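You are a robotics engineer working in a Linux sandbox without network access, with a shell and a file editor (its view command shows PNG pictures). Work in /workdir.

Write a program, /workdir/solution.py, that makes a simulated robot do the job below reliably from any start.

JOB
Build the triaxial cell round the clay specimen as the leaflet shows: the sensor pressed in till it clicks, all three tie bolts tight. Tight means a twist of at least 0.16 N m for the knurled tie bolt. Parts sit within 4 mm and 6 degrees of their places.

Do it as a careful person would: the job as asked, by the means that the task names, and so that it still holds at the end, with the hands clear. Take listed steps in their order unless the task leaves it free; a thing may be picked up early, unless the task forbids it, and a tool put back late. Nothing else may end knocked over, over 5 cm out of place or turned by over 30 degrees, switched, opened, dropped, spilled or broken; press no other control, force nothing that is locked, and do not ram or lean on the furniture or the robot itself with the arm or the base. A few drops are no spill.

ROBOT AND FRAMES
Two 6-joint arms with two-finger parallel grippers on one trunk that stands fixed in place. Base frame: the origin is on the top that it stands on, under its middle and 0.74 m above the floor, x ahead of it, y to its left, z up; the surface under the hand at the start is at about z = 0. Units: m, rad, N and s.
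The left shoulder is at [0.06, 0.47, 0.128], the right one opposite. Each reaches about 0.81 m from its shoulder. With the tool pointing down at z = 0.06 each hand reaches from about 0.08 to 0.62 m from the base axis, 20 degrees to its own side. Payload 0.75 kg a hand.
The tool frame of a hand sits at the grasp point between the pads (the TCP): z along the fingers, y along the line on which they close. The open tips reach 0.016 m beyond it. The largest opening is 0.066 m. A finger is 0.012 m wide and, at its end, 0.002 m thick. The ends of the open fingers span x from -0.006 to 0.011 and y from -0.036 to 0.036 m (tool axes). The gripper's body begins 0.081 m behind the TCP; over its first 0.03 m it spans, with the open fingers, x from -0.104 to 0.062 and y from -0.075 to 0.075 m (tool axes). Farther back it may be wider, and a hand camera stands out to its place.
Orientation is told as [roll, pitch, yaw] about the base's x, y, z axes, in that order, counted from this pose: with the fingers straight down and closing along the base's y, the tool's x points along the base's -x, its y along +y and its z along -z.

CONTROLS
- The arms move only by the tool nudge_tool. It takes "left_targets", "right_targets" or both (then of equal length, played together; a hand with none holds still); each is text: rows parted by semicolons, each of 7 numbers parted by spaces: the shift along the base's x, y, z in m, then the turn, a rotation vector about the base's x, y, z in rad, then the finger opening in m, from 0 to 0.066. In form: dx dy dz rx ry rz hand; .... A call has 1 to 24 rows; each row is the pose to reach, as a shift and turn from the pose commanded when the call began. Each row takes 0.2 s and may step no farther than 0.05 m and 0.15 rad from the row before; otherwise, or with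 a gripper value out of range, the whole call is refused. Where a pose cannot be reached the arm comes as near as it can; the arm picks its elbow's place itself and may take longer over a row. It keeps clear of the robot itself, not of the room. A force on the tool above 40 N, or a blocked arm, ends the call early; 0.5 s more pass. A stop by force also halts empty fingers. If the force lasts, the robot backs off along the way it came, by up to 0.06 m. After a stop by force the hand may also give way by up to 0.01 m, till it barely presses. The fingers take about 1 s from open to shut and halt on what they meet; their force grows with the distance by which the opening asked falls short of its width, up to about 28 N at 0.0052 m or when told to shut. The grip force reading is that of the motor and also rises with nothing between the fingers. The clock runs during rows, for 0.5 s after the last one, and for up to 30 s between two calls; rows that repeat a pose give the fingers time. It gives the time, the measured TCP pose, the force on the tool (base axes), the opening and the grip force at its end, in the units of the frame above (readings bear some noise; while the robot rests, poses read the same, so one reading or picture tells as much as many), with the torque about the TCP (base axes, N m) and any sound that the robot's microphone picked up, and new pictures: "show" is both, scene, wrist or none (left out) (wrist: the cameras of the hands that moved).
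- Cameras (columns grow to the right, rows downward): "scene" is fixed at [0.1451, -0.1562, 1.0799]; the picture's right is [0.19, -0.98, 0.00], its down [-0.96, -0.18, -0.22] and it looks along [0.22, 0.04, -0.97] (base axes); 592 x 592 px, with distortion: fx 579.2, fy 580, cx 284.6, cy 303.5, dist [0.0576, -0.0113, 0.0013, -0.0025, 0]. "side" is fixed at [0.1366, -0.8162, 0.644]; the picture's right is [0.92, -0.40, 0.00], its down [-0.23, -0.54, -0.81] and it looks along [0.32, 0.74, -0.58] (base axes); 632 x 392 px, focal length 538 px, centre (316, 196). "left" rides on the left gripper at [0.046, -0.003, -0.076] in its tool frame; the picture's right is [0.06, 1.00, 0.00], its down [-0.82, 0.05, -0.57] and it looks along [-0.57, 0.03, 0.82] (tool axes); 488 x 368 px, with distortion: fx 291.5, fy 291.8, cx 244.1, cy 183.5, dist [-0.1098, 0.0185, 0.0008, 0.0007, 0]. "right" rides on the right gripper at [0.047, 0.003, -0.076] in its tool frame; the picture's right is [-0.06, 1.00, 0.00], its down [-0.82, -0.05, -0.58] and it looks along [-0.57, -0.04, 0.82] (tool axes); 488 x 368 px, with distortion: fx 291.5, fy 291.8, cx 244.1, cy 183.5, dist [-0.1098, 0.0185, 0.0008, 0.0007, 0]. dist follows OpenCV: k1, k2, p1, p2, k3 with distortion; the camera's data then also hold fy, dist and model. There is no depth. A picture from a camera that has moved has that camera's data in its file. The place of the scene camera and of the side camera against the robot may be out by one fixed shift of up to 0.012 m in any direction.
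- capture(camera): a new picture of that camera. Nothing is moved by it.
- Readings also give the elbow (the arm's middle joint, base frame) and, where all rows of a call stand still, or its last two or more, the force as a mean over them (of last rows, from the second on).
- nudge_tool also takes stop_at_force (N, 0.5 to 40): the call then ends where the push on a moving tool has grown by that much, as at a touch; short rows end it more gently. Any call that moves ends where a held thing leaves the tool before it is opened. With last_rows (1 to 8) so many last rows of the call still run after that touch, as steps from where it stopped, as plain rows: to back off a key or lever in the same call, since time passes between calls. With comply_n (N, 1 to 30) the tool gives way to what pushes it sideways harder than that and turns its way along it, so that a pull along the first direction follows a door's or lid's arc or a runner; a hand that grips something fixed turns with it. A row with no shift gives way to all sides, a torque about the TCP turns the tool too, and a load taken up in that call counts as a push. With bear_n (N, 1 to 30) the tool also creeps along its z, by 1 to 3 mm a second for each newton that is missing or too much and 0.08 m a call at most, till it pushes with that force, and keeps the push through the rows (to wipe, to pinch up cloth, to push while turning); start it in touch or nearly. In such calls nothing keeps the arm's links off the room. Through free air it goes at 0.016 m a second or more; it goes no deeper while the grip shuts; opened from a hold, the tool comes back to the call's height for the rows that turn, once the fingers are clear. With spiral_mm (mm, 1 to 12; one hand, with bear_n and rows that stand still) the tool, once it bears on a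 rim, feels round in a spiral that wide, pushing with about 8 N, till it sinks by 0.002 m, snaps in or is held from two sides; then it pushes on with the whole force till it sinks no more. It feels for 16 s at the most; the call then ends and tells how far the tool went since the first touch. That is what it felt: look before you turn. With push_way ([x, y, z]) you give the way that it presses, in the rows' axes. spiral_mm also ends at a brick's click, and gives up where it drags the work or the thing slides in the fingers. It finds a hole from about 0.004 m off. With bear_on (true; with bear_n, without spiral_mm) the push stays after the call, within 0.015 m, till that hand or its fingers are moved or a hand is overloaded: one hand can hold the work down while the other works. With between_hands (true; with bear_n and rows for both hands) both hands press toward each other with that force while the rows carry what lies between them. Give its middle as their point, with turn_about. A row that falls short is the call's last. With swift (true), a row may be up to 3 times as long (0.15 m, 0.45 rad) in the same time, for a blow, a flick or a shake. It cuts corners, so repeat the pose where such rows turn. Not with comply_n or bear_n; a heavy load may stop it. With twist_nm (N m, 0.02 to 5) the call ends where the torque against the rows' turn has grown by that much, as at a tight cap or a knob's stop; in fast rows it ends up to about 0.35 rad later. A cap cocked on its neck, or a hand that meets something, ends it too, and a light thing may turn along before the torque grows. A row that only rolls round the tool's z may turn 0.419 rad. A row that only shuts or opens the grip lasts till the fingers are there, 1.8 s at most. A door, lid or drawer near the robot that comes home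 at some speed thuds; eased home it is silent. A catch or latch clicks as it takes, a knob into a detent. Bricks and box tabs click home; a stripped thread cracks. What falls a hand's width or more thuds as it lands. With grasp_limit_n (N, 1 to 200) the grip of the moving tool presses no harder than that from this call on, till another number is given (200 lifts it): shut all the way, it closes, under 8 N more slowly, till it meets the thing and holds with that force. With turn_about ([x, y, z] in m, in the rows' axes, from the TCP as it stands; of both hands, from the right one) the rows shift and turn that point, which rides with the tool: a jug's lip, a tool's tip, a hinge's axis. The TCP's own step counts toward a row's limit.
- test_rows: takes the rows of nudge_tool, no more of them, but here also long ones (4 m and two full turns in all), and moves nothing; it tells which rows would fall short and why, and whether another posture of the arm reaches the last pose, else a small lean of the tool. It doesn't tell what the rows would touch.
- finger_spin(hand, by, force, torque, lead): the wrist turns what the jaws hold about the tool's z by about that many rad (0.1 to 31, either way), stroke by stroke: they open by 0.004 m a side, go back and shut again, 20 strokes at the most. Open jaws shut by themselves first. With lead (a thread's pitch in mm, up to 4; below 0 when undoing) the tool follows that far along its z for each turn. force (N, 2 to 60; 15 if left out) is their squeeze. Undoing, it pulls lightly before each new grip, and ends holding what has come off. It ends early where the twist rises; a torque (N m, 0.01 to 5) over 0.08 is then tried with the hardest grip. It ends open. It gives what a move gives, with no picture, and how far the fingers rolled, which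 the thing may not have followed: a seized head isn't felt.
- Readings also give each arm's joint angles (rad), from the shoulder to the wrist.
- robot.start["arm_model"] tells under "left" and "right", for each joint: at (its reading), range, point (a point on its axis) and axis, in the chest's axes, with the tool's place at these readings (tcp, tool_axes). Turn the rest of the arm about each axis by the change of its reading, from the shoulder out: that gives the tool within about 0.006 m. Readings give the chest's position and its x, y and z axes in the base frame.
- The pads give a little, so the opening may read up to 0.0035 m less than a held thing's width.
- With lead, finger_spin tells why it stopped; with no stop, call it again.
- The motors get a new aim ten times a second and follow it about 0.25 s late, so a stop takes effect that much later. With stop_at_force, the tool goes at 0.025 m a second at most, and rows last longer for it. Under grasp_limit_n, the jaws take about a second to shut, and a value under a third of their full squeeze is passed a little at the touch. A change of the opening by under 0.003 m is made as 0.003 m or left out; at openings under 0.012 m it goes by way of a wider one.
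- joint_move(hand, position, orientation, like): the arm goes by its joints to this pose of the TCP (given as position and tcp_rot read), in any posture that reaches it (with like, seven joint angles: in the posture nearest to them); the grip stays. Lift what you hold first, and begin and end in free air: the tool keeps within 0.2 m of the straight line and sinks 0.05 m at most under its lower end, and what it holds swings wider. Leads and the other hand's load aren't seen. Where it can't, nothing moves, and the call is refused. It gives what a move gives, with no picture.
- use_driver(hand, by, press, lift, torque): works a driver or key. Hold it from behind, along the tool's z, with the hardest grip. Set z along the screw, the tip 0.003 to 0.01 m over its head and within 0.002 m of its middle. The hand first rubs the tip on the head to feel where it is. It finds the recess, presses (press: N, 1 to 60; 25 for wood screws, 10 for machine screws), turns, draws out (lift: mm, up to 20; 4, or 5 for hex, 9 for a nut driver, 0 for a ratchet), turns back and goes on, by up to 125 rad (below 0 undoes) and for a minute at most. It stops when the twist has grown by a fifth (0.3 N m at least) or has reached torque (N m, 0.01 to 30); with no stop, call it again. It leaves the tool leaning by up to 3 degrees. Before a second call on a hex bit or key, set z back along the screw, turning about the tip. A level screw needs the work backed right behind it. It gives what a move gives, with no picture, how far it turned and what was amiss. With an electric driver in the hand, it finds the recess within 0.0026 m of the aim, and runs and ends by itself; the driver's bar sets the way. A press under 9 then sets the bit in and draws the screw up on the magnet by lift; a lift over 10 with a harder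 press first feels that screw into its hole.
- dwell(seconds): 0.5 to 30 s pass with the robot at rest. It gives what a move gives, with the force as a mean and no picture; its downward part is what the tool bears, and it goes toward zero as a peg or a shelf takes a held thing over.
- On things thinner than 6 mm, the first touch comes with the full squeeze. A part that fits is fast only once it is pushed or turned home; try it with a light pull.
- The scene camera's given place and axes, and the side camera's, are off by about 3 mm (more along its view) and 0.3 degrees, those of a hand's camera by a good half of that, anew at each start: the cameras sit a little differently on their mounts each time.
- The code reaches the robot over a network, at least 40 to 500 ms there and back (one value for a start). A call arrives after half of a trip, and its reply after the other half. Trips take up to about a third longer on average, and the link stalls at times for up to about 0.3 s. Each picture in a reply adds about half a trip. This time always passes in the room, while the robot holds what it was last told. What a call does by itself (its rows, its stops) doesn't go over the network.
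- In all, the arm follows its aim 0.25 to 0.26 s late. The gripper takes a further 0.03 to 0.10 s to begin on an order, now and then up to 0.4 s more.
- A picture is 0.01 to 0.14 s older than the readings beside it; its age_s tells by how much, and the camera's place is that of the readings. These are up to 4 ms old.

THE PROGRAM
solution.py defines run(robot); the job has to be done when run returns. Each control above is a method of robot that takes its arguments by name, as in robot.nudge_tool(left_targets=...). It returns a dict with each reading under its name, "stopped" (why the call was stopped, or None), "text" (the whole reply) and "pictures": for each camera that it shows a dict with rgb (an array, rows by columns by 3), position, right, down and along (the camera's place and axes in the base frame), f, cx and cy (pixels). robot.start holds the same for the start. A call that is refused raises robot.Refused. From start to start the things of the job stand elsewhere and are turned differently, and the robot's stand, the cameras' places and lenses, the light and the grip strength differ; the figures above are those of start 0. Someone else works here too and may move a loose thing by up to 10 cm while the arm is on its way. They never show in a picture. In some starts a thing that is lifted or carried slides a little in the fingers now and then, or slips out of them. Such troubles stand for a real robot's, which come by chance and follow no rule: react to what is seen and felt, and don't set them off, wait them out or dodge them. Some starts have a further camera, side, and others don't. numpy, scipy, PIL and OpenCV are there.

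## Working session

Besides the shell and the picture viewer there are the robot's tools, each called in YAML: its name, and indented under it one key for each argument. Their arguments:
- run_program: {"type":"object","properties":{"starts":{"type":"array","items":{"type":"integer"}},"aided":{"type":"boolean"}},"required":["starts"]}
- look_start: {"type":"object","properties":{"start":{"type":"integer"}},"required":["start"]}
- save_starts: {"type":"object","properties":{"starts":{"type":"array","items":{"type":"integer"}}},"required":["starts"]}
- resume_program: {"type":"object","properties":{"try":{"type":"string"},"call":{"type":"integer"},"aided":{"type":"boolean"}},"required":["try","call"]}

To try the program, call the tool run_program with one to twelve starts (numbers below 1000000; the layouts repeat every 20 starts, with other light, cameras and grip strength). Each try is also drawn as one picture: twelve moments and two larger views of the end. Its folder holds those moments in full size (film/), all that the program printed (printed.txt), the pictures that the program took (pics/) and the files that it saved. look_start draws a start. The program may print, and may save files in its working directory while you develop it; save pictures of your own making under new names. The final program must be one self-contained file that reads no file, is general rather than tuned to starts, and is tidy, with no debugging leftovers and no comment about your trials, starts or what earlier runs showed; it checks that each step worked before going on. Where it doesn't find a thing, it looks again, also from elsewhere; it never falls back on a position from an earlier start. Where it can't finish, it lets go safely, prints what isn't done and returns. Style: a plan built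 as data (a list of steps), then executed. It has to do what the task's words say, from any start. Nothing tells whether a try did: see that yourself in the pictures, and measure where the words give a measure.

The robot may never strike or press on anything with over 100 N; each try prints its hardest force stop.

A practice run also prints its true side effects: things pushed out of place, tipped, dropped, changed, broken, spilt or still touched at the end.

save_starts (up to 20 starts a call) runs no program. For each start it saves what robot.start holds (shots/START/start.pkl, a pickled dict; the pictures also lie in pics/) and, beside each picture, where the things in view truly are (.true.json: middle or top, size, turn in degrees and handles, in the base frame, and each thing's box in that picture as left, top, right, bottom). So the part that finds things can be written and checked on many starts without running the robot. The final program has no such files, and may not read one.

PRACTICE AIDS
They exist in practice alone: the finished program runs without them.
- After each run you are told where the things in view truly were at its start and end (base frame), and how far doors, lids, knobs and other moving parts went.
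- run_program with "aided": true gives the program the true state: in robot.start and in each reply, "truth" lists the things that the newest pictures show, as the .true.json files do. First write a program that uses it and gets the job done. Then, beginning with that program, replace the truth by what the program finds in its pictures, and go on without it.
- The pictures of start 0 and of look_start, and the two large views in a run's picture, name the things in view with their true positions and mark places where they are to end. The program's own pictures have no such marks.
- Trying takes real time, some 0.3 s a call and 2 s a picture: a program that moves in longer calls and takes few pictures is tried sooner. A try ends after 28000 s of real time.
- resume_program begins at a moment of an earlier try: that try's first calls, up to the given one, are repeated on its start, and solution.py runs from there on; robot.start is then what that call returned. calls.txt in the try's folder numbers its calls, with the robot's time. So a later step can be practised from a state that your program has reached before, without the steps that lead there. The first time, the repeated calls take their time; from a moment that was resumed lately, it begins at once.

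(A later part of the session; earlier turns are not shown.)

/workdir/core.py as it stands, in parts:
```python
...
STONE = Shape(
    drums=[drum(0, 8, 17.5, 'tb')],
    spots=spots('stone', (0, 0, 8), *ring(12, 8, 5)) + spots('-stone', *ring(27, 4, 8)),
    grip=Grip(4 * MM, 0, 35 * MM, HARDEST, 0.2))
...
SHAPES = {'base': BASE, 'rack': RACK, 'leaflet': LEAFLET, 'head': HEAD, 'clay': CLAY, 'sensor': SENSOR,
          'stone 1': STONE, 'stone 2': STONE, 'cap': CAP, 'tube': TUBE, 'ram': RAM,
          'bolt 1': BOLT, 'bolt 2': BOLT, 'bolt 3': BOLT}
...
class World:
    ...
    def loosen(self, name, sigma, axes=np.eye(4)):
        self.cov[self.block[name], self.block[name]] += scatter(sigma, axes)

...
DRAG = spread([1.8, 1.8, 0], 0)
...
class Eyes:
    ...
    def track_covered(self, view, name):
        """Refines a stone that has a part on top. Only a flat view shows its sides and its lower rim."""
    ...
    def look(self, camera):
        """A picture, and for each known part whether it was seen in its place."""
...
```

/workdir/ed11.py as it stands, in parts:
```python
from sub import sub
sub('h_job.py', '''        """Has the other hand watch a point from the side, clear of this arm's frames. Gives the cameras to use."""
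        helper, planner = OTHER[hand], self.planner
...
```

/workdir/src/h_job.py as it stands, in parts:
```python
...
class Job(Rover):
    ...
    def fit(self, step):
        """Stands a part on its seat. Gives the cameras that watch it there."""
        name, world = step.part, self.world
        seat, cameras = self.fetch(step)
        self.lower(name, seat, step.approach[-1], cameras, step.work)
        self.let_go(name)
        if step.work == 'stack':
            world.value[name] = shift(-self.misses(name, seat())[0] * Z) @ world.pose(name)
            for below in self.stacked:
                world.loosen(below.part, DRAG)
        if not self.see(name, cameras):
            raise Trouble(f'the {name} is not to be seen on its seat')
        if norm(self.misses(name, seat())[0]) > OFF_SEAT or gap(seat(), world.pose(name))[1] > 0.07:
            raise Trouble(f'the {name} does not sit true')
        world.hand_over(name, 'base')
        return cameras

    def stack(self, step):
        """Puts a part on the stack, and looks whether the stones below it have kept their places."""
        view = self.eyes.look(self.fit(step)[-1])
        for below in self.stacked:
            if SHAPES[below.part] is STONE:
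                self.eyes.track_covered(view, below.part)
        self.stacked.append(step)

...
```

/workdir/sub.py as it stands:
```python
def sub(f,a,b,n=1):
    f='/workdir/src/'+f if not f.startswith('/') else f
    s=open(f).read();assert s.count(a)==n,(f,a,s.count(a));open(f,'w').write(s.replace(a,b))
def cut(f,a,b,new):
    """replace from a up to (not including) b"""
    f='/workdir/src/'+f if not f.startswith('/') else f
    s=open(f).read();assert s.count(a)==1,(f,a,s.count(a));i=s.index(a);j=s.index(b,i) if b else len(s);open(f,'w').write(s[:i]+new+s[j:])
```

run_program:
  starts: [702,704,524,721,726,727,731,735]
  aided: false

```text
start 702: the program ran to its end; ended at 639 s after 357 calls; force stops 0; side effects: none; picture: runs/037_start702/film.png
truly, at the start (base frame, m): triaxial cell base middle [0.414, -0.072, 0.021], turned -78.0 degrees; porous stone middle [0.149, -0.066, 0.004], turned -172.0 degrees; clay specimen middle [0.239, -0.109, 0.035], turned 3.0 degrees; porous stone middle [0.216, -0.043, 0.004], turned -22.0 degrees; loading cap middle [0.195, 0.157, 0.008], turned -55.0 degrees; clear tube middle [0.49, 0.122, 0.066], turned -17.0 degrees; head plate middle [0.526, 0.261, 0.018], turned 19.0 degrees; loading ram middle [0.587, -0.403, 0.038], turned 66.0 degrees; pressure sensor middle [0.18, -0.259, 0.012], turned 114.0 degrees; knurled tie bolt middle [0.444, -0.305, 0.095], turned -89.0 degrees; knurled tie bolt middle [0.446, -0.385, 0.095], turned -89.0 degrees; knurled tie bolt middle [0.448, -0.465, 0.095], turned -89.0 degrees; bolt rack middle [0.404, -0.386, 0.024], turned -89.0 degrees; leaflet middle [0.682, -0.096, 0.133], turned -89.0 degrees
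truly, at the end (base frame, m): triaxial cell base middle [0.414, -0.072, 0.021], turned -78.0 degrees; porous stone middle [0.44, -0.067, 0.046], turned 150.0 degrees; clay specimen middle [0.44, -0.066, 0.085], turned 146.0 degrees; porous stone middle [0.44, -0.065, 0.124], turned 16.0 degrees; loading cap middle [0.44, -0.067, 0.136], turned -42.0 degrees; clear tube middle [0.44, -0.067, 0.09], turned -5.0 degrees; head plate middle [0.526, 0.261, 0.018], turned 19.0 degrees; loading ram middle [0.587, -0.403, 0.038], turned 66.0 degrees; pressure sensor middle [0.333, -0.09, 0.054], turned 173.0 degrees; knurled tie bolt middle [0.444, -0.305, 0.095], turned -89.0 degrees; knurled tie bolt middle [0.446, -0.385, 0.095], turned -89.0 degrees; knurled tie bolt middle [0.448, -0.465, 0.095], turned -89.0 degrees; bolt rack middle [0.404, -0.386, 0.024], turned -89.0 degrees
the stone 1 has been dragged off its seat
calls 48 88 124 251 287 319 357

start 704: the program ran to its end; ended at 975 s after 559 calls; force stops 0; side effects: none; picture: runs/037_start704/film.png
truly, at the start (base frame, m): triaxial cell base middle [0.333, -0.1, 0.021], turned -90.0 degrees; porous stone middle [0.485, -0.045, 0.004], turned 171.0 degrees; clay specimen middle [0.487, 0.211, 0.035], turned -140.0 degrees; porous stone middle [0.111, -0.004, 0.004], turned 155.0 degrees; loading cap middle [0.219, 0.071, 0.008], turned 123.0 degrees; clear tube middle [0.294, 0.083, 0.066], turned 171.0 degrees; head plate middle [0.251, 0.27, 0.018], turned -73.0 degrees; loading ram middle [0.489, -0.138, 0.038], turned -169.0 degrees; pressure sensor middle [0.171, -0.155, 0.012], turned 163.0 degrees; knurled tie bolt middle [0.361, -0.317, 0.095], turned -103.0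 degrees; knurled tie bolt middle [0.343, -0.395, 0.095], turned -103.0 degrees; knurled tie bolt middle [0.324, -0.473, 0.095], turned -103.0 degrees; bolt rack middle [0.302, -0.386, 0.024], turned -103.0 degrees; leaflet middle [0.654, -0.075, 0.133], turned -92.0 degrees
truly, at the end (base frame, m): triaxial cell base middle [0.333, -0.1, 0.021], turned -90.0 degrees; porous stone middle [0.36, -0.101, 0.124], turned 172.0 degrees; clay specimen middle [0.359, -0.1, 0.085], turned -19.0 degrees; porous stone middle [0.36, -0.101, 0.046], turned 95.0 degrees; loading cap middle [0.361, -0.1, 0.136], turned 3.0 degrees; clear tube middle [0.36, -0.1, 0.09], turned -149.0 degrees; head plate middle [0.251, 0.27, 0.018], turned -73.0 degrees; loading ram middle [0.489, -0.138, 0.038], turned -169.0 degrees; pressure sensor middle [0.25, -0.1, 0.054], turned 109.0 degrees; knurled tie bolt middle [0.361, -0.317, 0.095], turned -103.0 degrees; knurled tie bolt middle [0.343, -0.395, 0.095], turned -103.0 degrees; knurled tie bolt middle [0.324, -0.473, 0.095], turned -103.0 degrees; bolt rack middle [0.302, -0.386, 0.024], turned -103.0 degrees
press in sensor: the sensor is not where it was
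find again sensor 51
the stone 2 has been dragged off its seat
the stone 1 has been dragged off its seat
calls 46 92 124 158 192 511 559

start 524: the program ran to its end; ended at 1247 s after 636 calls; force stops 0; side effects: none; picture: runs/037_start524/film.png
truly, at the start (base frame, m): triaxial cell base middle [0.333, -0.1, 0.021], turned -90.0 degrees; porous stone middle [0.485, -0.045, 0.004], turned 171.0 degrees; clay specimen middle [0.487, 0.211, 0.035], turned -140.0 degrees; porous stone middle [0.111, -0.004, 0.004], turned 155.0 degrees; loading cap middle [0.219, 0.071, 0.008], turned 123.0 degrees; clear tube middle [0.294, 0.083, 0.066], turned 171.0 degrees; head plate middle [0.251, 0.27, 0.018], turned -73.0 degrees; loading ram middle [0.489, -0.138, 0.038], turned -169.0 degrees; pressure sensor middle [0.171, -0.155, 0.012], turned 163.0 degrees; knurled tie bolt middle [0.361, -0.317, 0.095], turned -103.0 degrees; knurled tie bolt middle [0.343, -0.395, 0.095], turned -103.0 degrees; knurled tie bolt middle [0.324, -0.473, 0.095], turned -103.0 degrees; bolt rack middle [0.302, -0.386, 0.024], turned -103.0 degrees; leaflet middle [0.654, -0.075, 0.133], turned -92.0 degrees
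truly, at the end (base frame, m): triaxial cell base middle [0.333, -0.1, 0.021], turned -90.0 degrees; porous stone middle [0.36, -0.099, 0.124], turned -160.0 degrees; clay specimen middle [0.36, -0.1, 0.085], turned -169.0 degrees; porous stone middle [0.36, -0.099, 0.046], turned -36.0 degrees; loading cap middle [0.36, -0.101, 0.136], turned 176.0 degrees; clear tube middle [0.36, -0.101, 0.09], turned -178.0 degrees; head plate middle [0.251, 0.27, 0.018], turned -73.0 degrees; loading ram middle [0.489, -0.138, 0.038], turned -169.0 degrees; pressure sensor middle [0.25, -0.1, 0.054], turned 104.0 degrees; knurled tie bolt middle [0.361, -0.317, 0.095], turned -103.0 degrees; knurled tie bolt middle [0.343, -0.395, 0.095], turned -103.0 degrees; knurled tie bolt middle [0.324, -0.473, 0.095], turned -103.0 degrees; bolt rack middle [0.302, -0.386, 0.024], turned -103.0 degrees
stack clay: the clay does not sit true
find again clay 164
stack clay: the clay is not where it was
find again clay 174
the stone 1 has been dragged off its seat
take off clay: the right arm was stopped on its way: stopped in row 10 (right hand): the held thing left the tool; the commanded pose is now the measured one
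find again clay 229
stack clay: the clay is not to be seen on its seat
find again clay 359
the stone 1 has been dragged off its seat
calls 46 82 118 499 544 597 636

start 721: the program ran to its end; ended at 778 s after 481 calls; force stops 0; side effects: none; picture: runs/037_start721/film.png
truly, at the start (base frame, m): triaxial cell base middle [0.36, -0.037, 0.021], turned -84.0 degrees; porous stone middle [0.554, 0.004, 0.004], turned 177.0 degrees; clay specimen middle [0.1, 0.067, 0.035], turned 108.0 degrees; porous stone middle [0.491, 0.138, 0.004], turned -120.0 degrees; loading cap middle [0.162, 0.081, 0.008], turned 22.0 degrees; clear tube middle [0.12, 0.163, 0.066], turned -161.0 degrees; head plate middle [0.352, 0.355, 0.018], turned 100.0 degrees; loading ram middle [0.521, -0.058, 0.038], turned 174.0 degrees; pressure sensor middle [0.581, -0.353, 0.012], turned 134.0 degrees; knurled tie bolt middle [0.461, -0.29, 0.095], turned -117.0 degrees; knurled tie bolt middle [0.424, -0.361, 0.095], turned -117.0 degrees; knurled tie bolt middle [0.387, -0.432, 0.095], turned -117.0 degrees; bolt rack middle [0.387, -0.342, 0.024], turned -117.0 degrees
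truly, at the end (base frame, m): triaxial cell base middle [0.36, -0.038, 0.021], turned -84.0 degrees; porous stone middle [0.386, -0.035, 0.124], turned -166.0 degrees; clay specimen middle [0.386, -0.034, 0.085], turned -111.0 degrees; porous stone middle [0.388, -0.034, 0.046], turned 137.0 degrees; loading cap middle [0.386, -0.034, 0.136], turned 9.0 degrees; clear tube middle [0.386, -0.034, 0.09], turned -169.0 degrees; head plate middle [0.352, 0.355, 0.018], turned 100.0 degrees; loading ram middle [0.521, -0.058, 0.038], turned 174.0 degrees; pressure sensor middle [0.277, -0.047, 0.054], turned 111.0 degrees; knurled tie bolt middle [0.461, -0.29, 0.095], turned -117.0 degrees; knurled tie bolt middle [0.424, -0.361, 0.095], turned -117.0 degrees; knurled tie bolt middle [0.387, -0.432, 0.095], turned -117.0 degrees; bolt rack middle [0.387, -0.342, 0.024], turned -117.0 degrees
the stone 1 has been dragged off its seat
calls 51 143 186 315 347 383 481

start 726: the program ran to its end; ended at 801 s after 424 calls; force stops 0; side effects: none; picture: runs/037_start726/film.png
truly, at the start (base frame, m): triaxial cell base middle [0.474, -0.037, 0.021], turned 4.0 degrees; porous stone middle [0.306, -0.075, 0.004], turned 31.0 degrees; clay specimen middle [0.284, 0.164, 0.035], turned 159.0 degrees; porous stone middle [0.444, 0.157, 0.004], turned -60.0 degrees; loading cap middle [0.514, 0.124, 0.008], turned 84.0 degrees; clear tube middle [0.268, 0.021, 0.066], turned 123.0 degrees; head plate middle [0.458, 0.358, 0.018], turned -13.0 degrees; loading ram middle [0.496, -0.329, 0.038], turned -137.0 degrees; pressure sensor middle [0.473, -0.268, 0.012], turned -133.0 degrees; knurled tie bolt middle [0.388, -0.253, 0.095], turned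 -113.0 degrees; knurled tie bolt middle [0.357, -0.327, 0.095], turned -113.0 degrees; knurled tie bolt middle [0.326, -0.401, 0.095], turned -113.0 degrees; bolt rack middle [0.319, -0.311, 0.024], turned -113.0 degrees
truly, at the end (base frame, m): triaxial cell base middle [0.474, -0.037, 0.021], turned 4.0 degrees; porous stone middle [0.473, -0.012, 0.046], turned 75.0 degrees; clay specimen middle [0.473, -0.01, 0.085], turned -57.0 degrees; porous stone middle [0.472, -0.011, 0.124], turned -96.0 degrees; loading cap middle [0.473, -0.01, 0.136], turned 89.0 degrees; clear tube middle [0.473, -0.011, 0.09], turned 168.0 degrees; head plate middle [0.458, 0.358, 0.018], turned -13.0 degrees; loading ram middle [0.496, -0.329, 0.038], turned -137.0 degrees; pressure sensor middle [0.48, -0.12, 0.054], turned 85.0 degrees; knurled tie bolt middle [0.388, -0.253, 0.095], turned -113.0 degrees; knurled tie bolt middle [0.357, -0.327, 0.095], turned -113.0 degrees; knurled tie bolt middle [0.326, -0.401, 0.095], turned -113.0 degrees; bolt rack middle [0.319, -0.311, 0.024], turned -113.0 degrees
the stone 1 has been dragged off its seat
calls 46 114 147 308 340 383 424

start 727: the program ran to its end; ended at 1156 s after 646 calls; force stops 0; side effects: none; picture: runs/037_start727/film.png
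truly, at the start (base frame, m): triaxial cell base middle [0.322, -0.016, 0.021], turned -110.0 degrees; porous stone middle [0.036, 0.111, 0.004], turned 17.0 degrees; clay specimen middle [0.113, 0.25, 0.035], turned -114.0 degrees; porous stone middle [0.106, 0.047, 0.004], turned -5.0 degrees; loading cap middle [0.178, 0.403, 0.008], turned 105.0 degrees; clear tube middle [0.452, 0.176, 0.066], turned -71.0 degrees; head plate middle [0.281, 0.202, 0.018], turned 78.0 degrees; loading ram middle [0.241, -0.251, 0.038], turned 115.0 degrees; pressure sensor middle [0.5, -0.036, 0.012], turned -154.0 degrees; knurled tie bolt middle [0.483, -0.21, 0.095], turned -89.0 degrees; knurled tie bolt middle [0.484, -0.29, 0.095], turned -89.0 degrees; knurled tie bolt middle [0.485, -0.37, 0.095], turned -89.0 degrees; bolt rack middle [0.443, -0.291, 0.024], turned -89.0 degrees; leaflet middle [0.659, 0.006, 0.133], turned -94.0 degrees
truly, at the end (base frame, m): triaxial cell base middle [0.322, -0.016, 0.021], turned -110.0 degrees; porous stone middle [0.347, -0.026, 0.124], turned 29.0 degrees; clay specimen middle [0.347, -0.026, 0.085], turned -84.0 degrees; porous stone middle [0.346, -0.025, 0.046], turned 64.0 degrees; loading cap middle [0.347, -0.026, 0.136], turned 114.0 degrees; clear tube middle [0.348, -0.026, 0.09], turned -1.0 degrees; head plate middle [0.281, 0.202, 0.018], turned 78.0 degrees; loading ram middle [0.241, -0.251, 0.038], turned 115.0 degrees; pressure sensor middle [0.244, 0.013, 0.054], turned -28.0 degrees; knurled tie bolt middle [0.483, -0.21, 0.095], turned -89.0 degrees; knurled tie bolt middle [0.484, -0.29, 0.095], turned -89.0 degrees; knurled tie bolt middle [0.485, -0.37, 0.095], turned -89.0 degrees
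the stone 2 has been dragged off its seat
the stone 1 has been dragged off its seat
take off stone 2: the stone 2 is not where it was
find again stone 2 388
calls 46 85 128 160 194 603 646

start 731: the program ran to its end; ended at 1217 s after 588 calls; force stops 0; side effects: none; picture: runs/037_start731/film.png
truly, at the start (base frame, m): triaxial cell base middle [0.297, -0.092, 0.021], turned -84.0 degrees; porous stone middle [0.143, 0.042, 0.004], turned 175.0 degrees; clay specimen middle [0.493, 0.058, 0.035], turned 3.0 degrees; porous stone middle [0.34, 0.307, 0.004], turned 124.0 degrees; loading cap middle [0.23, 0.177, 0.008], turned 30.0 degrees; clear tube middle [0.475, 0.133, 0.066], turned 7.0 degrees; head plate middle [0.449, 0.271, 0.018], turned 82.0 degrees; loading ram middle [0.441, -0.143, 0.038], turned 10.0 degrees; pressure sensor middle [0.483, -0.401, 0.012], turned -63.0 degrees; knurled tie bolt middle [0.37, -0.306, 0.095], turned -101.0 degrees; knurled tie bolt middle [0.354, -0.385, 0.095], turned -101.0 degrees; knurled tie bolt middle [0.339, -0.463, 0.095], turned -101.0 degrees; bolt rack middle [0.314, -0.377, 0.024], turned -101.0 degrees; leaflet middle [0.652, -0.194, 0.133], turned -86.0 degrees
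truly, at the end (base frame, m): triaxial cell base middle [0.297, -0.092, 0.021], turned -84.0 degrees; porous stone middle [0.324, -0.089, 0.124], turned -71.0 degrees; clay specimen middle [0.324, -0.088, 0.085], turned 160.0 degrees; porous stone middle [0.324, -0.089, 0.046], turned -29.0 degrees; loading cap middle [0.324, -0.088, 0.136], turned 87.0 degrees; clear tube middle [0.324, -0.089, 0.09], turned 24.0 degrees; head plate middle [0.449, 0.271, 0.018], turned 82.0 degrees; loading ram middle [0.441, -0.143, 0.038], turned 10.0 degrees; pressure sensor middle [0.214, -0.101, 0.054], turned 107.0 degrees; knurled tie bolt middle [0.37, -0.306, 0.095], turned -101.0 degrees; knurled tie bolt middle [0.354, -0.385, 0.095], turned -101.0 degrees; knurled tie bolt middle [0.339, -0.463, 0.095], turned -101.0 degrees; bolt rack middle [0.314, -0.377, 0.024], turned -101.0 degrees
the stone 2 has been dragged off its seat
stack stone 2: the stone 2 is not where it was
find again stone 2 308
the stone 1 has been dragged off its seat
calls 48 116 154 199 234 545 588

start 735: the program ran to its end; ended at 635 s after 362 calls; force stops 0; side effects: none; picture: runs/037_start735/film.png
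truly, at the start (base frame, m): triaxial cell base middle [0.201, -0.012, 0.021], turned -82.0 degrees; porous stone middle [0.356, -0.074, 0.004], turned -177.0 degrees; clay specimen middle [0.391, 0.254, 0.035], turned -67.0 degrees; porous stone middle [0.335, 0.4, 0.004], turned -77.0 degrees; loading cap middle [0.427, 0.318, 0.008], turned 151.0 degrees; clear tube middle [0.474, -0.128, 0.066], turned 138.0 degrees; head plate middle [0.495, 0.11, 0.018], turned 165.0 degrees; loading ram middle [0.549, -0.123, 0.038], turned 3.0 degrees; pressure sensor middle [0.351, -0.26, 0.012], turned -124.0 degrees; knurled tie bolt middle [0.506, -0.246, 0.095], turned -90.0 degrees; knurled tie bolt middle [0.505, -0.326, 0.095], turned -90.0 degrees; knurled tie bolt middle [0.505, -0.406, 0.095], turned -90.0 degrees
truly, at the end (base frame, m): triaxial cell base middle [0.201, -0.012, 0.021], turned -82.0 degrees; porous stone middle [0.227, -0.008, 0.046], turned -120.0 degrees; clay specimen middle [0.228, -0.009, 0.085], turned -109.0 degrees; porous stone middle [0.227, -0.008, 0.124], turned -29.0 degrees; loading cap middle [0.228, -0.01, 0.136], turned 37.0 degrees; clear tube middle [0.228, -0.009, 0.09], turned -145.0 degrees; head plate middle [0.495, 0.11, 0.018], turned 165.0 degrees; loading ram middle [0.549, -0.123, 0.038], turned 3.0 degrees; pressure sensor middle [0.119, -0.024, 0.054], turned -151.0 degrees; knurled tie bolt middle [0.506, -0.246, 0.095], turned -90.0 degrees; knurled tie bolt middle [0.505, -0.326, 0.095], turned -90.0 degrees; knurled tie bolt middle [0.505, -0.406, 0.095], turned -90.0 degrees
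the stone 2 has been dragged off its seat
calls 47 93 126 164 196 318 362
```

```bash
cd /workdir; for s in 704 727 731 524 721 726 702 735; do echo == $s; grep -E "^(STEP|SUB|STACK|!!!)" runs/037_start$s/dev.txt | sed -e 's/array(//g; s/)//g; s/(//g' | tr -s ' ' | cut -c1-170 | tail -n +3; done
```

```text
== 704
!!! find again sensor 51
STEP 1 stack stone 1 call 92 cpu 44 mem 288
STACK 'stone 1', [ 0.7, 0.6, -0.3]
STEP 2 stack clay call 124 cpu 49 mem 288
STACK 'stone 1', [ 1.4, 0.3, -0. ] 'clay', [1. , 1. , 0.5]
STEP 3 stack stone 2 call 158 cpu 54 mem 324
STACK 'stone 1', [ 0.6, 0.7, -0. ] 'clay', [1.3, 0.6, 0.4] 'stone 2', [ 0.1, -0.7, -0.2]
STEP 4 stack cap call 192 cpu 60 mem 324
STACK 'stone 1', [0.6, 0.7, 0. ] 'clay', [1.2, 0.4, 0.4] 'stone 2', [ 0.1, -1.5, 0. ] 'cap', [ 0.5, -0.6, 0.6]
!!! the stone 2 has been dragged off its seat
SUB take off cap 234
SUB stack stone 2 271
STACK 'stone 1', [-1.1, -9.1, 0.1] 'clay', [1.1, 0.9, 0.4] 'stone 2', [-0.4, 0.3, -0.1]
!!! the stone 1 has been dragged off its seat
SUB take off stone 2 300
SUB take off clay 335
SUB stack stone 1 370
STACK 'stone 1', [-0. , -0.9, -0.2]
SUB stack clay 411
STACK 'stone 1', [-0.1, 0.1, -0.2] 'clay', [-1. , -0.2, 0.6]
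SUB stack stone 2 443
STACK 'stone 1', [-0.7, -0.3, -0.2] 'clay', [-0.6, -0.2, 0.6] 'stone 2', [-0.4, -0.8, 0. ]
STACK 'stone 1', [-0.2, 0.5, -0.3] 'clay', [-1.1, -0.5, 0.6] 'stone 2', [-0.8, -1.4, 0. ] 'cap', [0.6, 0.2, 0.7]
STEP 5 fit tube call 511 cpu 134 mem 360
== 727
STACK 'stone 1', [0.2, 0.8, 0. ]
STEP 2 stack clay call 128 cpu 47 mem 314
STACK 'stone 1', [0.3, 0.4, 0. ] 'clay', [-0.4, -0.6, 0.2]
STEP 3 stack stone 2 call 160 cpu 52 mem 314
STACK 'stone 1', [0.3, 0.3, 0.1] 'clay', [-0.4, -0.3, 0.3] 'stone 2', [ 1.3, -0.8, 0.1]
STEP 4 stack cap call 194 cpu 58 mem 314
STACK 'stone 1', [0.3, 0.3, 0.1] 'clay', [ 0.2, -0.4, 0.4] 'stone 2', [ 2.4, -1. , 0.5] 'cap', [ 1. , -0.1, 0.4]
!!! the stone 2 has been dragged off its seat
SUB take off cap 232
SUB stack stone 2 274
STACK 'stone 1', [0.3, 0.4, 0.1] 'clay', [ 0.1, -1.2, 0.5] 'stone 2', [-0. , -0.9, 0.2]
STACK 'stone 1', [-3.6, -8.5, 0.2] 'clay', [ 0.1, -1.3, 0.5] 'stone 2', [-0.3, -1.2, 0.2] 'cap', [ 0.6, -0.6, 0.4]
!!! the stone 1 has been dragged off its seat
SUB take off cap 346
SUB take off stone 2 382
!!! take off stone 2: the stone 2 is not where it was
!!! find again stone 2 388
SUB take off clay 430
SUB stack stone 1 463
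STACK 'stone 1', [-0.3, 0.6, 0.2]
SUB stack clay 504
STACK 'stone 1', [-0.8, 0.2, 0. ] 'clay', [ 0.1, -0.9, 0.7]
SUB stack stone 2 539
STACK 'stone 1', [-0.8, 0.2, 0. ] 'clay', [ 0. , -0.9, 0.7] 'stone 2', [ 0.2, -1. , 0.5]
STACK 'stone 1', [-0.8, 0.2, 0. ] 'clay', [-0.1, -1.1, 0.6] 'stone 2', [ 0.1, -1. , 0.3] 'cap', [-0.1, 0.3, 0.5]
STEP 5 fit tube call 603 cpu 138 mem 348
== 731
STACK 'stone 1', [-0.5, -0.4, 0.1]
STEP 2 stack clay call 154 cpu 59 mem 283
STACK 'stone 1', [-1.1, 0.2, -0. ] 'clay', [ 0.6, -0.7, 0.9]
STEP 3 stack stone 2 call 199 cpu 65 mem 283
STACK 'stone 1', [-0.1, 0.7, 0. ] 'clay', [ 0.9, -0.5, 0.7] 'stone 2', [ 1.3, -1. , 0.1]
STEP 4 stack cap call 234 cpu 70 mem 283
STACK 'stone 1', [-0.1, 0.7, -0. ] 'clay', [ 1.1, -0.5, 0.7] 'stone 2', [ 1.6, -0.7, 0.2] 'cap', [-0.5, 1.3, 0.2]
!!! the stone 2 has been dragged off its seat
SUB take off cap 265
SUB stack stone 2 303
!!! stack stone 2: the stone 2 is not where it was
!!! find again stone 2 308
STACK 'stone 1', [-1.7, -9.6, 0. ] 'clay', [-0.4, -1.9, 0.6] 'stone 2', [ 1.5, -0.1, -0. ]
!!! the stone 1 has been dragged off its seat
SUB take off stone 2 346
SUB take off clay 379
SUB stack stone 1 414
STACK 'stone 1', [ 0.5, -0.1, -0.4]
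SUB stack clay 444
STACK 'stone 1', [ 0.3, -0.3, 0.1] 'clay', [-0.8, -0.8, 0.9]
SUB stack stone 2 477
STACK 'stone 1', [0.3, 0.3, 0. ] 'clay', [-0.8, -1. , 0.7] 'stone 2', [-0.2, -0.5, 0. ]
STACK 'stone 1', [0.4, 0.3, 0.1] 'clay', [-0.7, -0.8, 0.7] 'stone 2', [-0.4, -0.5, 0.1] 'cap', [-0. , 0.8, 0.8]
STEP 5 fit tube call 545 cpu 133 mem 324
== 524
STACK 'stone 1', [-0.7, -0.5, -0.7]
STEP 2 stack clay call 118 cpu 45 mem 275
!!! stack clay: the clay does not sit true
!!! find again clay 164
!!! stack clay: the clay is not where it was
!!! find again clay 174
STACK 'stone 1', [-0.6, 0.1, -0.4] 'clay', [-0.1, 0.2, 0.1]
!!! the stone 1 has been dragged off its seat
SUB take off clay 212
!!! take off clay: the right arm was stopped on its way: stopped in row 10 right hand: the held thing left the tool; the commanded pose is now the measured one
!!! find again clay 229
SUB stack stone 1 233
STACK 'stone 1', [0.1, 0.1, 0. ]
!!! stack clay: the clay is not to be seen on its seat
!!! find again clay 359
STACK 'stone 1', [-3.1, -0.2, -0.1] 'clay', [0. , 0.1, 0.2]
!!! the stone 1 has been dragged off its seat
SUB take off clay 397
SUB stack stone 1 430
STACK 'stone 1', [-0. , 0.8, -0.3]
STACK 'stone 1', [-0.5, 0.7, -0.3] 'clay', [-0.5, -0.9, 0.3]
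STEP 3 stack stone 2 call 499 cpu 116 mem 299
STACK 'stone 1', [-0.5, 0.7, -0.3] 'clay', [ 0.3, -0.9, 0.3] 'stone 2', [-0.3, 0.7, 0.1]
STEP 4 stack cap call 544 cpu 121 mem 299
STACK 'stone 1', [-0.5, 0.7, -0.3] 'clay', [-0.1, -0.4, 0.3] 'stone 2', [-0.2, 1.2, 0.1] 'cap', [-0.2, -0.5, 0.7]
STEP 5 fit tube call 597 cpu 133 mem 299
== 721
STACK 'stone 1', [ 0.1, -0.6, -0.2]
STEP 2 stack clay call 186 cpu 63 mem 261
STACK 'stone 1', [-0.2, 1. , -0.3] 'clay', [ 0.6, -1. , 0.4]
!!! the stone 1 has been dragged off its seat
SUB take off clay 217
SUB stack stone 1 252
STACK 'stone 1', [ 0.9, 0.6, -0.3]
STACK 'stone 1', [ 0.4, 0.5, -0.3] 'clay', [-1.2, -0.1, 0.4]
STEP 3 stack stone 2 call 315 cpu 88 mem 261
STACK 'stone 1', [ 0.4, 0.5, -0.3] 'clay', [-1.2, 0.4, 0.4] 'stone 2', [-0.2, -0.6, -0.1]
STEP 4 stack cap call 347 cpu 92 mem 261
STACK 'stone 1', [ 0.4, 0.5, -0.3] 'clay', [-1. , -0.4, 0.4] 'stone 2', [-0.1, -1.3, 0. ] 'cap', [-0.5, 0.7, 0.5]
STEP 5 fit tube call 383 cpu 98 mem 261
== 726
STACK 'stone 1', [-0. , -1. , -0.2]
STEP 2 stack clay call 147 cpu 61 mem 243
STACK 'stone 1', [ 0.1, -0.3, -0.1] 'clay', [ 0.4, -0. , 0.3]
!!! the stone 1 has been dragged off its seat
SUB take off clay 194
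SUB stack stone 1 232
STACK 'stone 1', [ 0.5, -1.3, -0.2]
STACK 'stone 1', [ 0.4, -0.2, -0.3] 'clay', [0.8, 0.6, 0.2]
STEP 3 stack stone 2 call 308 cpu 82 mem 243
STACK 'stone 1', [ 0.4, -0.2, -0.3] 'clay', [0.9, 0.2, 0.2] 'stone 2', [ 0.2, -0.5, -0.3]
STEP 4 stack cap call 340 cpu 86 mem 243
STACK 'stone 1', [ 0.4, -0.2, -0.3] 'clay', [0.8, 0.3, 0.2] 'stone 2', [ 0.2, 0.1, -0.3] 'cap', [ 0.3, 0.7, -0. ]
STEP 5 fit tube call 383 cpu 90 mem 243
== 702
STACK 'stone 1', [ 0.9, 0.4, -0.2]
STEP 2 stack clay call 124 cpu 44 mem 258
STACK 'stone 1', [ 0.9, 0.4, -0.4] 'clay', [-0.4, -1.2, 0.5]
!!! the stone 1 has been dragged off its seat
SUB take off clay 152
SUB stack stone 1 188
STACK 'stone 1', [-0.8, -0.8, -0.2]
STACK 'stone 1', [-0.7, 0.8, -0.4] 'clay', [-0.3, 0.1, -0. ]
STEP 3 stack stone 2 call 251 cpu 68 mem 258
STACK 'stone 1', [-0.6, 0.5, -0.4] 'clay', [-0.1, -0.1, 0.2] 'stone 2', [-0.7, 0.8, 0. ]
STEP 4 stack cap call 287 cpu 75 mem 258
STACK 'stone 1', [-0.6, 0.6, -0.4] 'clay', [-0. , 0.1, 0.2] 'stone 2', [-0.2, 0.8, -0.2] 'cap', [-0.4, -0.5, -0.2]
STEP 5 fit tube call 319 cpu 88 mem 258
== 735
STACK 'stone 1', [-0.8, 0.5, -0.1]
STEP 2 stack clay call 126 cpu 45 mem 294
STACK 'stone 1', [-0.3, 0.5, -0.1] 'clay', [ 0.9, -0.5, 0.3]
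STEP 3 stack stone 2 call 164 cpu 51 mem 298
STACK 'stone 1', [-0.6, 0.5, -0.1] 'clay', [ 0.7, -0.4, 0.4] 'stone 2', [-0.4, 0. , 0.1]
STEP 4 stack cap call 196 cpu 56 mem 298
STACK 'stone 1', [-0.6, 0.4, -0.1] 'clay', [ 0.9, -0.4, 0.3] 'stone 2', [-0.4, 0.4, -0. ] 'cap', [ 0.9, -0.4, -0. ]
!!! the stone 2 has been dragged off its seat
SUB take off cap 229
SUB stack stone 2 256
STACK 'stone 1', [-0. , 0.5, -0.1] 'clay', [ 0.7, -0.6, 0.4] 'stone 2', [-0.2, 0.6, 0.2]
STACK 'stone 1', [-1.1, 1. , -0.1] 'clay', [ 0.6, -0.5, 0.4] 'stone 2', [-0.6, 0.6, 0.1] 'cap', [-0.1, -0.9, -0.2]
STEP 5 fit tube call 318 cpu 80 mem 298
```

```bash
cd /workdir && python3 - <<'E'
from sub import *
sub('h_job.py','''            for below in self.stacked:
                world.loosen(below.part, DRAG)
''','''            for below in self.stacked[-1:]:
                world.loosen(below.part, DRAG)
''')
sub('h_job.py','''        """Puts a part on the stack, and looks whether the stones below it have kept their places."""
        view = self.eyes.look(self.fit(step)[-1])
        for below in self.stacked:
            if SHAPES[below.part] is STONE:
                self.eyes.track_covered(view, below.part)
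''','''        """Puts a part on the stack, and looks whether the one under it has kept its place."""
        cameras = self.fit(step)
        if self.stacked and SHAPES[self.stacked[-1].part] is STONE:
            self.eyes.track_covered(self.eyes.look(cameras[-1]), self.stacked[-1].part)
''')
E
awk '/SUB take off clay 212/,/SUB take off clay 397/' runs/037_start524/dev.txt | grep -v " look " | cut -c1-130 | head -130; echo; awk '/STEP 5/,0' runs/037_start721/dev.txt | grep -v " look " | cut -c1-110 | head -90
```

```text
SUB take off clay 212
TAKE clay right cost 0.2 o57 [-71.4   0.2]
  214 move r 3 rows t=458 miss [ 0.2 -0.2 -0.2] 
  216 move r 4 rows t=461 miss [-0.2 -0.1  0.8] 
  218 move r 4 rows t=464 miss [-0.   0.9  0.2] tz 0.04 
  220 grip r 0 -> 34.2 6.0 
  221 move r 2 rows t=470 miss [ 0.  -0.  -1.6] tz 0.03 
  222 move r 2 rows t=472 miss [ 0.7  1.1 -0.1] tz 0.03 
     offset clay [ 0.7  1.8 17.6] lean 0.5 
     in hand vs plan [-0.6  0.  -0.6  8.2  1.5 -0.2]
  225 move l 31 rows t=482 miss [-1.1  2.1 -0.1] 
  227 move r 26 rows t=487 miss [197.   57.3  25.1] stopped in row 10 (right hand): the held thing left the tool; the commanded po
!!! take off clay: the right arm was stopped on its way: stopped in row 10 (right hand): the held thing left the tool; the command
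  228 grip r 49 -> 48.9 0.2 
  229 move r 8 rows t=493 miss [ 0.4 -0.6 -0. ] 
!!! find again clay 229
  231 move r 9 rows t=498 miss [-0.8 -1.3 -1.2] 
     FOUND clay [ 274.  -200.8   14.7] lean 88
SUB stack stone 1 233
TAKE stone 1 right cost 1.9 o57 [-21.9   7.5]
  235 move r 10 rows t=507 miss [-0.8 -1.7  1.5] 
  237 move r 6 rows t=510 miss [ 0.8  1.5 -0.9] 
  239 move r 1 rows t=512 miss [-0.1 -1.  -0.4] 
  240 move r 2 rows t=514 miss [-0.2 -0.9 -0.7] tz -0.03 
  242 grip r 0 -> 33.099999999999994 32.9 
  243 move r 2 rows t=519 miss [-0.1 -0.  -0. ] tz 0.03 
  244 move r 2 rows t=521 miss [0.4 1.3 0.6] tz 0.05 
     offset stone 1 [ 0.4  1.3 19. ] lean 0.9 
     in hand vs plan [  0.2   0.2   0.5 -17.6   4.4  -5. ]
  247 move l 23 rows t=529 miss [-1.5 -0.2 -1.5] 
  248 move r 11 rows t=533 miss [0.8 1.4 2.4] 
     offset stone 1 [ 1.  -0.1 33.2] lean 0.3 
  251 move r 3 rows t=536 miss [-0.5 -1.  -0.3] 
     offset stone 1 [-0.6 -0.8 17.8] lean 0.4 
  254 move r 2 rows t=540 miss [-0.5 -0.1 -0.4] 
     offset stone 1 [-0.   0.6  7.6] lean 0.1 
     LOWER
  257 move r 2 rows t=543 miss [-0.9 -0.5  0.5] tz -0.04 
     offset stone 1 [-1.4 -0.6  2. ] lean 0.2 
  260 move r 1 rows t=546 miss [ 0.6 -0.5 -1. ] tz -0.02 
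  261 move r 1 rows t=548 miss [-0.2  0.3  1.2] 
     offset stone 1 [0.7 1.  9.2] lean 0.1 
  264 move r 2 rows t=551 miss [ 0.4  0.7 -0.2] tz 0.07 
     offset stone 1 [0.8 1.3 1.3] lean 0.2 
  267 move r 1 rows t=554 miss [ 0.6 -0.4 -1.2] tz 0.03 
  268 move r 1 rows t=556 miss [ 0.1  0.  -0.8] 
     offset stone 1 [0.2 0.3 7.2] lean 0.3 
  271 move r 2 rows t=559 miss [-1.6 -0.7 -0.5] tz 0.01 
     offset stone 1 [-1.5 -0.7  1.1] lean 0.1 
  274 move r 1 rows t=562 miss [ 0.9  0.2 -0.2] tz 0.01 
  275 move r 1 rows t=564 miss [-1.4  0.2 -0. ] 
  276 move r 1 rows t=566 miss [ 1.5 -0.3  0.8] 
  277 move r 1 rows t=567 miss [ 0.9 -0.2  1. ] 
     offset stone 1 [1.4 0.3 8.8] lean 0.0 
  280 move r 2 rows t=571 miss [-0.8 -0.5 -0.4] tz -0.05 
     offset stone 1 [ 0.1 -0.2  1.2] lean 0.1 
  283 grip r 49 -> 49.099999999999994 0.0 
  284 move r 8 rows t=577 miss [-0.4 -0.2 -1.9] 
     offset stone 1 [ 0.1  0.1 -0. ] lean 0.5 
STACK ('stone 1', array([0.1, 0.1, 0. ]))
TAKE clay right cost 1.9 o57 [122.7 -15.8]
  290 move r 19 rows t=591 miss [-0.3 -0.2 -1.2] 
  292 move r 4 rows t=594 miss [ 0.4 -0.4  0.3] 
  294 move r 4 rows t=597 miss [-1.3  0.3 -0.5] tz 0.11 
  296 move r 1 rows t=599 miss [-1.8 -0.4 -0.1] tz 0.00 
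  297 move r 1 rows t=601 miss [-0.6 -0.3  0.5] tz -0.10 
  298 grip r 0 -> 34.2 5.9 
  299 move r 6 rows t=606 miss [-0.8  0.1 -1.1] tz 0.08 
     offset clay [ -86.4 -109.6   16.4] lean 90.1 
     in hand vs plan [ 0.7 -0.2  1.3 -3.1  4.7 -0.4]
  301 move l 16 rows t=612 miss [-0.8 -0.2 -1.7] 
  302 move r 12 rows t=617 miss [-0.2  0.2 -2.3] 
     offset clay [-264.2  -83.2   19.1] lean 80.9 
  305 move r 3 rows t=620 miss [-1.  -0.6 -0.1] 
     offset clay [-264.8  -83.8   17.3] lean 90.0 
  308 move r 1 rows t=623 miss [-0.7 -0.9  0.1] 
  309 move r 1 rows t=625 miss [ 0.4 -0.3  0.7] 
     offset clay [-263.5  -83.3   14.4] lean 90.2 
     LOWER
  312 move r 3 rows t=628 miss [ 0.5 -0.7  0.4] tz 0.02 
  313 move r 3 rows t=630 miss [ 1.  -0.   1.1] tz -0.03 
  314 move r 4 rows t=633 miss [-0.1 -0.2 -0.1] tz -0.09 
  315 move r 2 rows t=635 miss [-0.3 -0.1  1.4] tz -0.05 
     offset clay [-264.1  -83.1  -32.5] lean 89.7 
  318 grip r 49 -> 49.099999999999994 0.1 
  319 move r 8 rows t=641 miss [ 0.5  0.1 -0.6] 
     offset clay [-264.1  -83.4  -32.9] lean 89.5 
TAKE clay right cost 1.5 o57 [61.6 37. ]
  323 move r 24 rows t=650 miss [1.6 0.3 1.6] 
  325 move r 5 rows t=654 miss [0.8 0.3 0.9] 
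  327 move r 4 rows t=657 miss [-1.  -2.1 -0.6] tz -0.08 
  329 move r 1 rows t=659 miss [-0.1 -0.5 -0.2] tz 0.09 
  330 grip r 0 -> 34.2 3.6 
  331 move r 6 rows t=666 miss [-0.  -0.6 -0.3] tz -0.29 
     offset clay [-262.5  -85.1    9.7] lean 78.8 
     in hand vs plan [   7.4    0.1    1.1    1.6 -186.1    1.4]
  334 move l 27 rows t=675 miss [-1.1  0.8 -1.1] 
  336 move r 25 rows t=682 miss [ 0.1 -0.7  0.1] 
     offset clay [ 0.1 -0.1 29.3] lean 0.1 
  339 move r 2 rows t=686 miss [-0.3 -1.2  0.4] 
     offset clay [-0.5 -0.8 18.3] lean 0.1 
  342 move r 2 rows t=689 miss [ 0.1 -0.  -0.3] 
     offset clay [-0.1 -0.1  7.5] lean 0.2 
     LOWER
  345 move r 2 rows t=693 miss [0.6 1.1 1.7] tz 0.05 
     offset clay [0.5 1.6 2.9] lean 0.1 
  348 move r 1 rows t=696 miss [ 0.9  1.7 -0.9] tz -0.10 
  349 move r 1 rows t=697 miss [ 0.2  1.2 -1.8] 
  350 move r 1 rows t=699 miss [-0.1  0.4  1.9] 
     offset clay [-0.4  0.4  9.8] lean 0.1 
  353 move r 2 rows t=703 miss [0.3 0.1 1.3] tz 0.09 
     offset clay [-0.  -0.4  2.4] lean 0.1 
  356 grip r 49 -> 49.099999999999994 0.1 
  357 move r 7 rows t=708 miss [-1.4 -0.6 -1.3] 
     offset clay [-0.1 -0.4 -0. ] lean 0.1 UNSEEN
!!! stack clay: the clay is not to be seen on its seat
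!!! find again clay 359
  361 move r 12 rows t=716 miss [0.7 1.1 1.1] 
  363 move r 7 rows t=721 miss [0.4 0.6 2. ] 
  365 move l 12 rows t=727 miss [-0.9  0.5  0.5] 
     FOUND clay [237.   31.7  17.5] lean 90
TAKE clay right cost 2.9 o57 [96.2 37.5]
  368 move r 12 rows t=733 miss [-0.5  1.2  1.6] 
  370 move r 4 rows t=736 miss [-1.9 -1.6 -6.6] 
  372 move r 1 rows t=739 miss [ 0.2 -0.5  0.3] 
  373 move r 4 rows t=742 miss [ 0.9 -0.9  1.5] tz 0.04 
  375 grip r 0 -> 34.2 6.4 
  376 move r 6 rows t=748 miss [0.8 0.7 2.9] tz -0.29 
     offset clay [-122.1  125.6   19. ] lean 89.9 
     in hand vs plan [ 2.1  0.2 -0.6  4.8 -2.   1.1]

STEP 5 fit tube call 383 cpu 98 mem 261
TAKE tube left cost 1.6 o66 [28.3 37.5]
  386 move l 30 rows t=658 miss [0.6 0.8 0.6] 
  388 move l 4 rows t=660 miss [-0.7 -0.9 -1.3] 
  390 move l 1 rows t=662 miss [-0.1 -0.9  1.1] 
  391 move l 4 rows t=664 miss [-0.9  2.2 -1.2] tz 0.08 
  393 move l 1 rows t=666 miss [-0.2  1.7 -0.8] tz 0.05 
  394 move l 1 rows t=667 miss [-0.1  0.2  0.5] tz 0.01 
  395 grip l 0 -> 58.5 22.6 
  396 move l 6 rows t=671 miss [0.8 0.5 1.7] tz 0.19 
     offset tube [-268.2  198.4   27.4] lean 1.7 
     in hand vs plan [-0.7  1.3 -1.3 28.5 14.7 -1.3]
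  399 move r 17 rows t=680 miss [ 1.4  2.2 -0.3] 
  401 move l 28 rows t=688 miss [ 0.2 -0.4  2.9] 
     offset tube [  1.1  -2.7 147.1] lean 0.8 
  404 move l 2 rows t=691 miss [0.2 0.9 0.6] 
     offset tube [  0.5   0.7 134. ] lean 0.2 
  407 move l 11 rows t=695 miss [ 0.3  1.8 -1.9] 
  408 move l 1 rows t=696 miss [ 0.9 -0.2  2.1] 
  409 move l 1 rows t=698 miss [ 0.4  1.5 -0.3] 
     offset tube [ 0.   3.2 61.6] lean 0.4 
  412 move l 1 rows t=700 miss [ 0.9  2.  -0.1] 
  413 move l 1 rows t=701 miss [ 1.4  0.  -0.3] 
  414 move l 1 rows t=703 miss [ 0.1 -0.6  3.1] 
     offset tube [ 0.9 -1.5 62.1] lean 0.6 
  417 move l 1 rows t=705 miss [ 0.5 -0.6 -2.7] 
  418 move l 1 rows t=706 miss [ 0.3 -0.1 -2.9] 
  419 move l 1 rows t=708 miss [-0.4  1.   2.4] 
     offset tube [ 0.4  1.  62.1] lean 0.3 
  422 move l 8 rows t=712 miss [0.5 1.2 1.3] 
  423 move l 1 rows t=713 miss [0.7 0.8 1.5] 
  424 move l 1 rows t=714 miss [1.2 0.3 1.3] 
     offset tube [ 1.1 -0.1 13.8] lean 0.4 
     LOWER
  427 move l 4 rows t=717 miss [ 1.7 -2.5 15.2] tz -0.01 
     offset tube [ 4.5 -5.3 13.9] lean 1.8 UNSEEN
  430 move l 1 rows t=719 miss [-0.2  0.2  2.1] tz -0.06 
  431 move l 1 rows t=721 miss [1.2 0.4 0.8] 
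  432 move l 1 rows t=722 miss [1.  0.2 0.9] 
     offset tube [-0.8  0.6 13.8] lean 0.8 
  435 move l 4 rows t=725 miss [ 1.1 -3.4 14.8] tz 0.04 
     offset tube [ 2.9 -4.7 13.4] lean 1.8 UNSEEN
  438 move l 1 rows t=727 miss [-0.5 -0.1  0.6] tz -0.02 
  439 move l 1 rows t=729 miss [-0.6 -0.8  0.3] 
     offset tube [-1.4  0.8 13.6] lean 0.5 
  442 move l 4 rows t=732 miss [ 0.5 -2.5 14.7] tz -0.05 
     offset tube [ 0.9 -2.8 13.2] lean 1.5 UNSEEN
  445 move l 1 rows t=734 miss [-0.5  0.   0.7] tz -0.06 
  446 move l 1 rows t=735 miss [-0.  -0.4  1.6] 
     offset tube [-1.5  0.8 14.2] lean 0.6 
  449 move l 1 rows t=737 miss [ 0.6 -0.2  0.4] 
     offset tube [-1.6  1.2 13.6] lean 0.6 
  452 move l 1 rows t=740 miss [-0.1 -0.5  0.5] 
     offset tube [-1.9  1.3 13.8] lean 0.4 
  455 move l 4 rows t=742 miss [ 1.2 -3.4 14.4] tz -0.01 
     offset tube [ 1.5 -4.3 13.2] lean 2.1 UNSEEN
  458 move l 1 rows t=744 miss [-0.2 -0.1  0.2] tz -0.01 
  459 move l 1 rows t=746 miss [-0.2 -0.   0.9] 
     offset tube [-0.5  0.3  1.3] lean 2.1 
  462 move l 2 rows t=748 miss [-1.2  0.4 -1.6] 
  463 move l 1 rows t=750 miss [ 0.  -0.2 -0. ] 
     offset tube [-1.6  1.3 13.1] lean 0.8 
  466 move l 1 rows t=752 miss [-1.3 -0.1 -0.5] 
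  467 move l 1 rows t=753 miss [-0.3 -0.6  1.5] 
     offset tube [-1.9  2.6 14.4] lean 0.2 
  470 move l 4 rows t=756 miss [ 0.6 -0.8  2.4] tz 0.06 
     offset tube [-1.3  1.1  1. ] lean 0.8 
  473 grip l 66 -> 66.0 0.0 
  474 move l 8 rows t=761 miss [ 1.5 -0.1 -1.5] 
     offset tube [-0.8  0.1  0.3] lean 0.3 
  478 move l 25 rows t=769 miss [-0.6 -0.8 -1.1] 
  480 move r 29 rows t=777 miss [0.5 0.7 1.1] 
END {'clay': array([-0.6, -1.1, 50.4]), 'sensor': array([   0.1, -110.3,   54.5]), 'stone 1': array([-0.4,  0.
```

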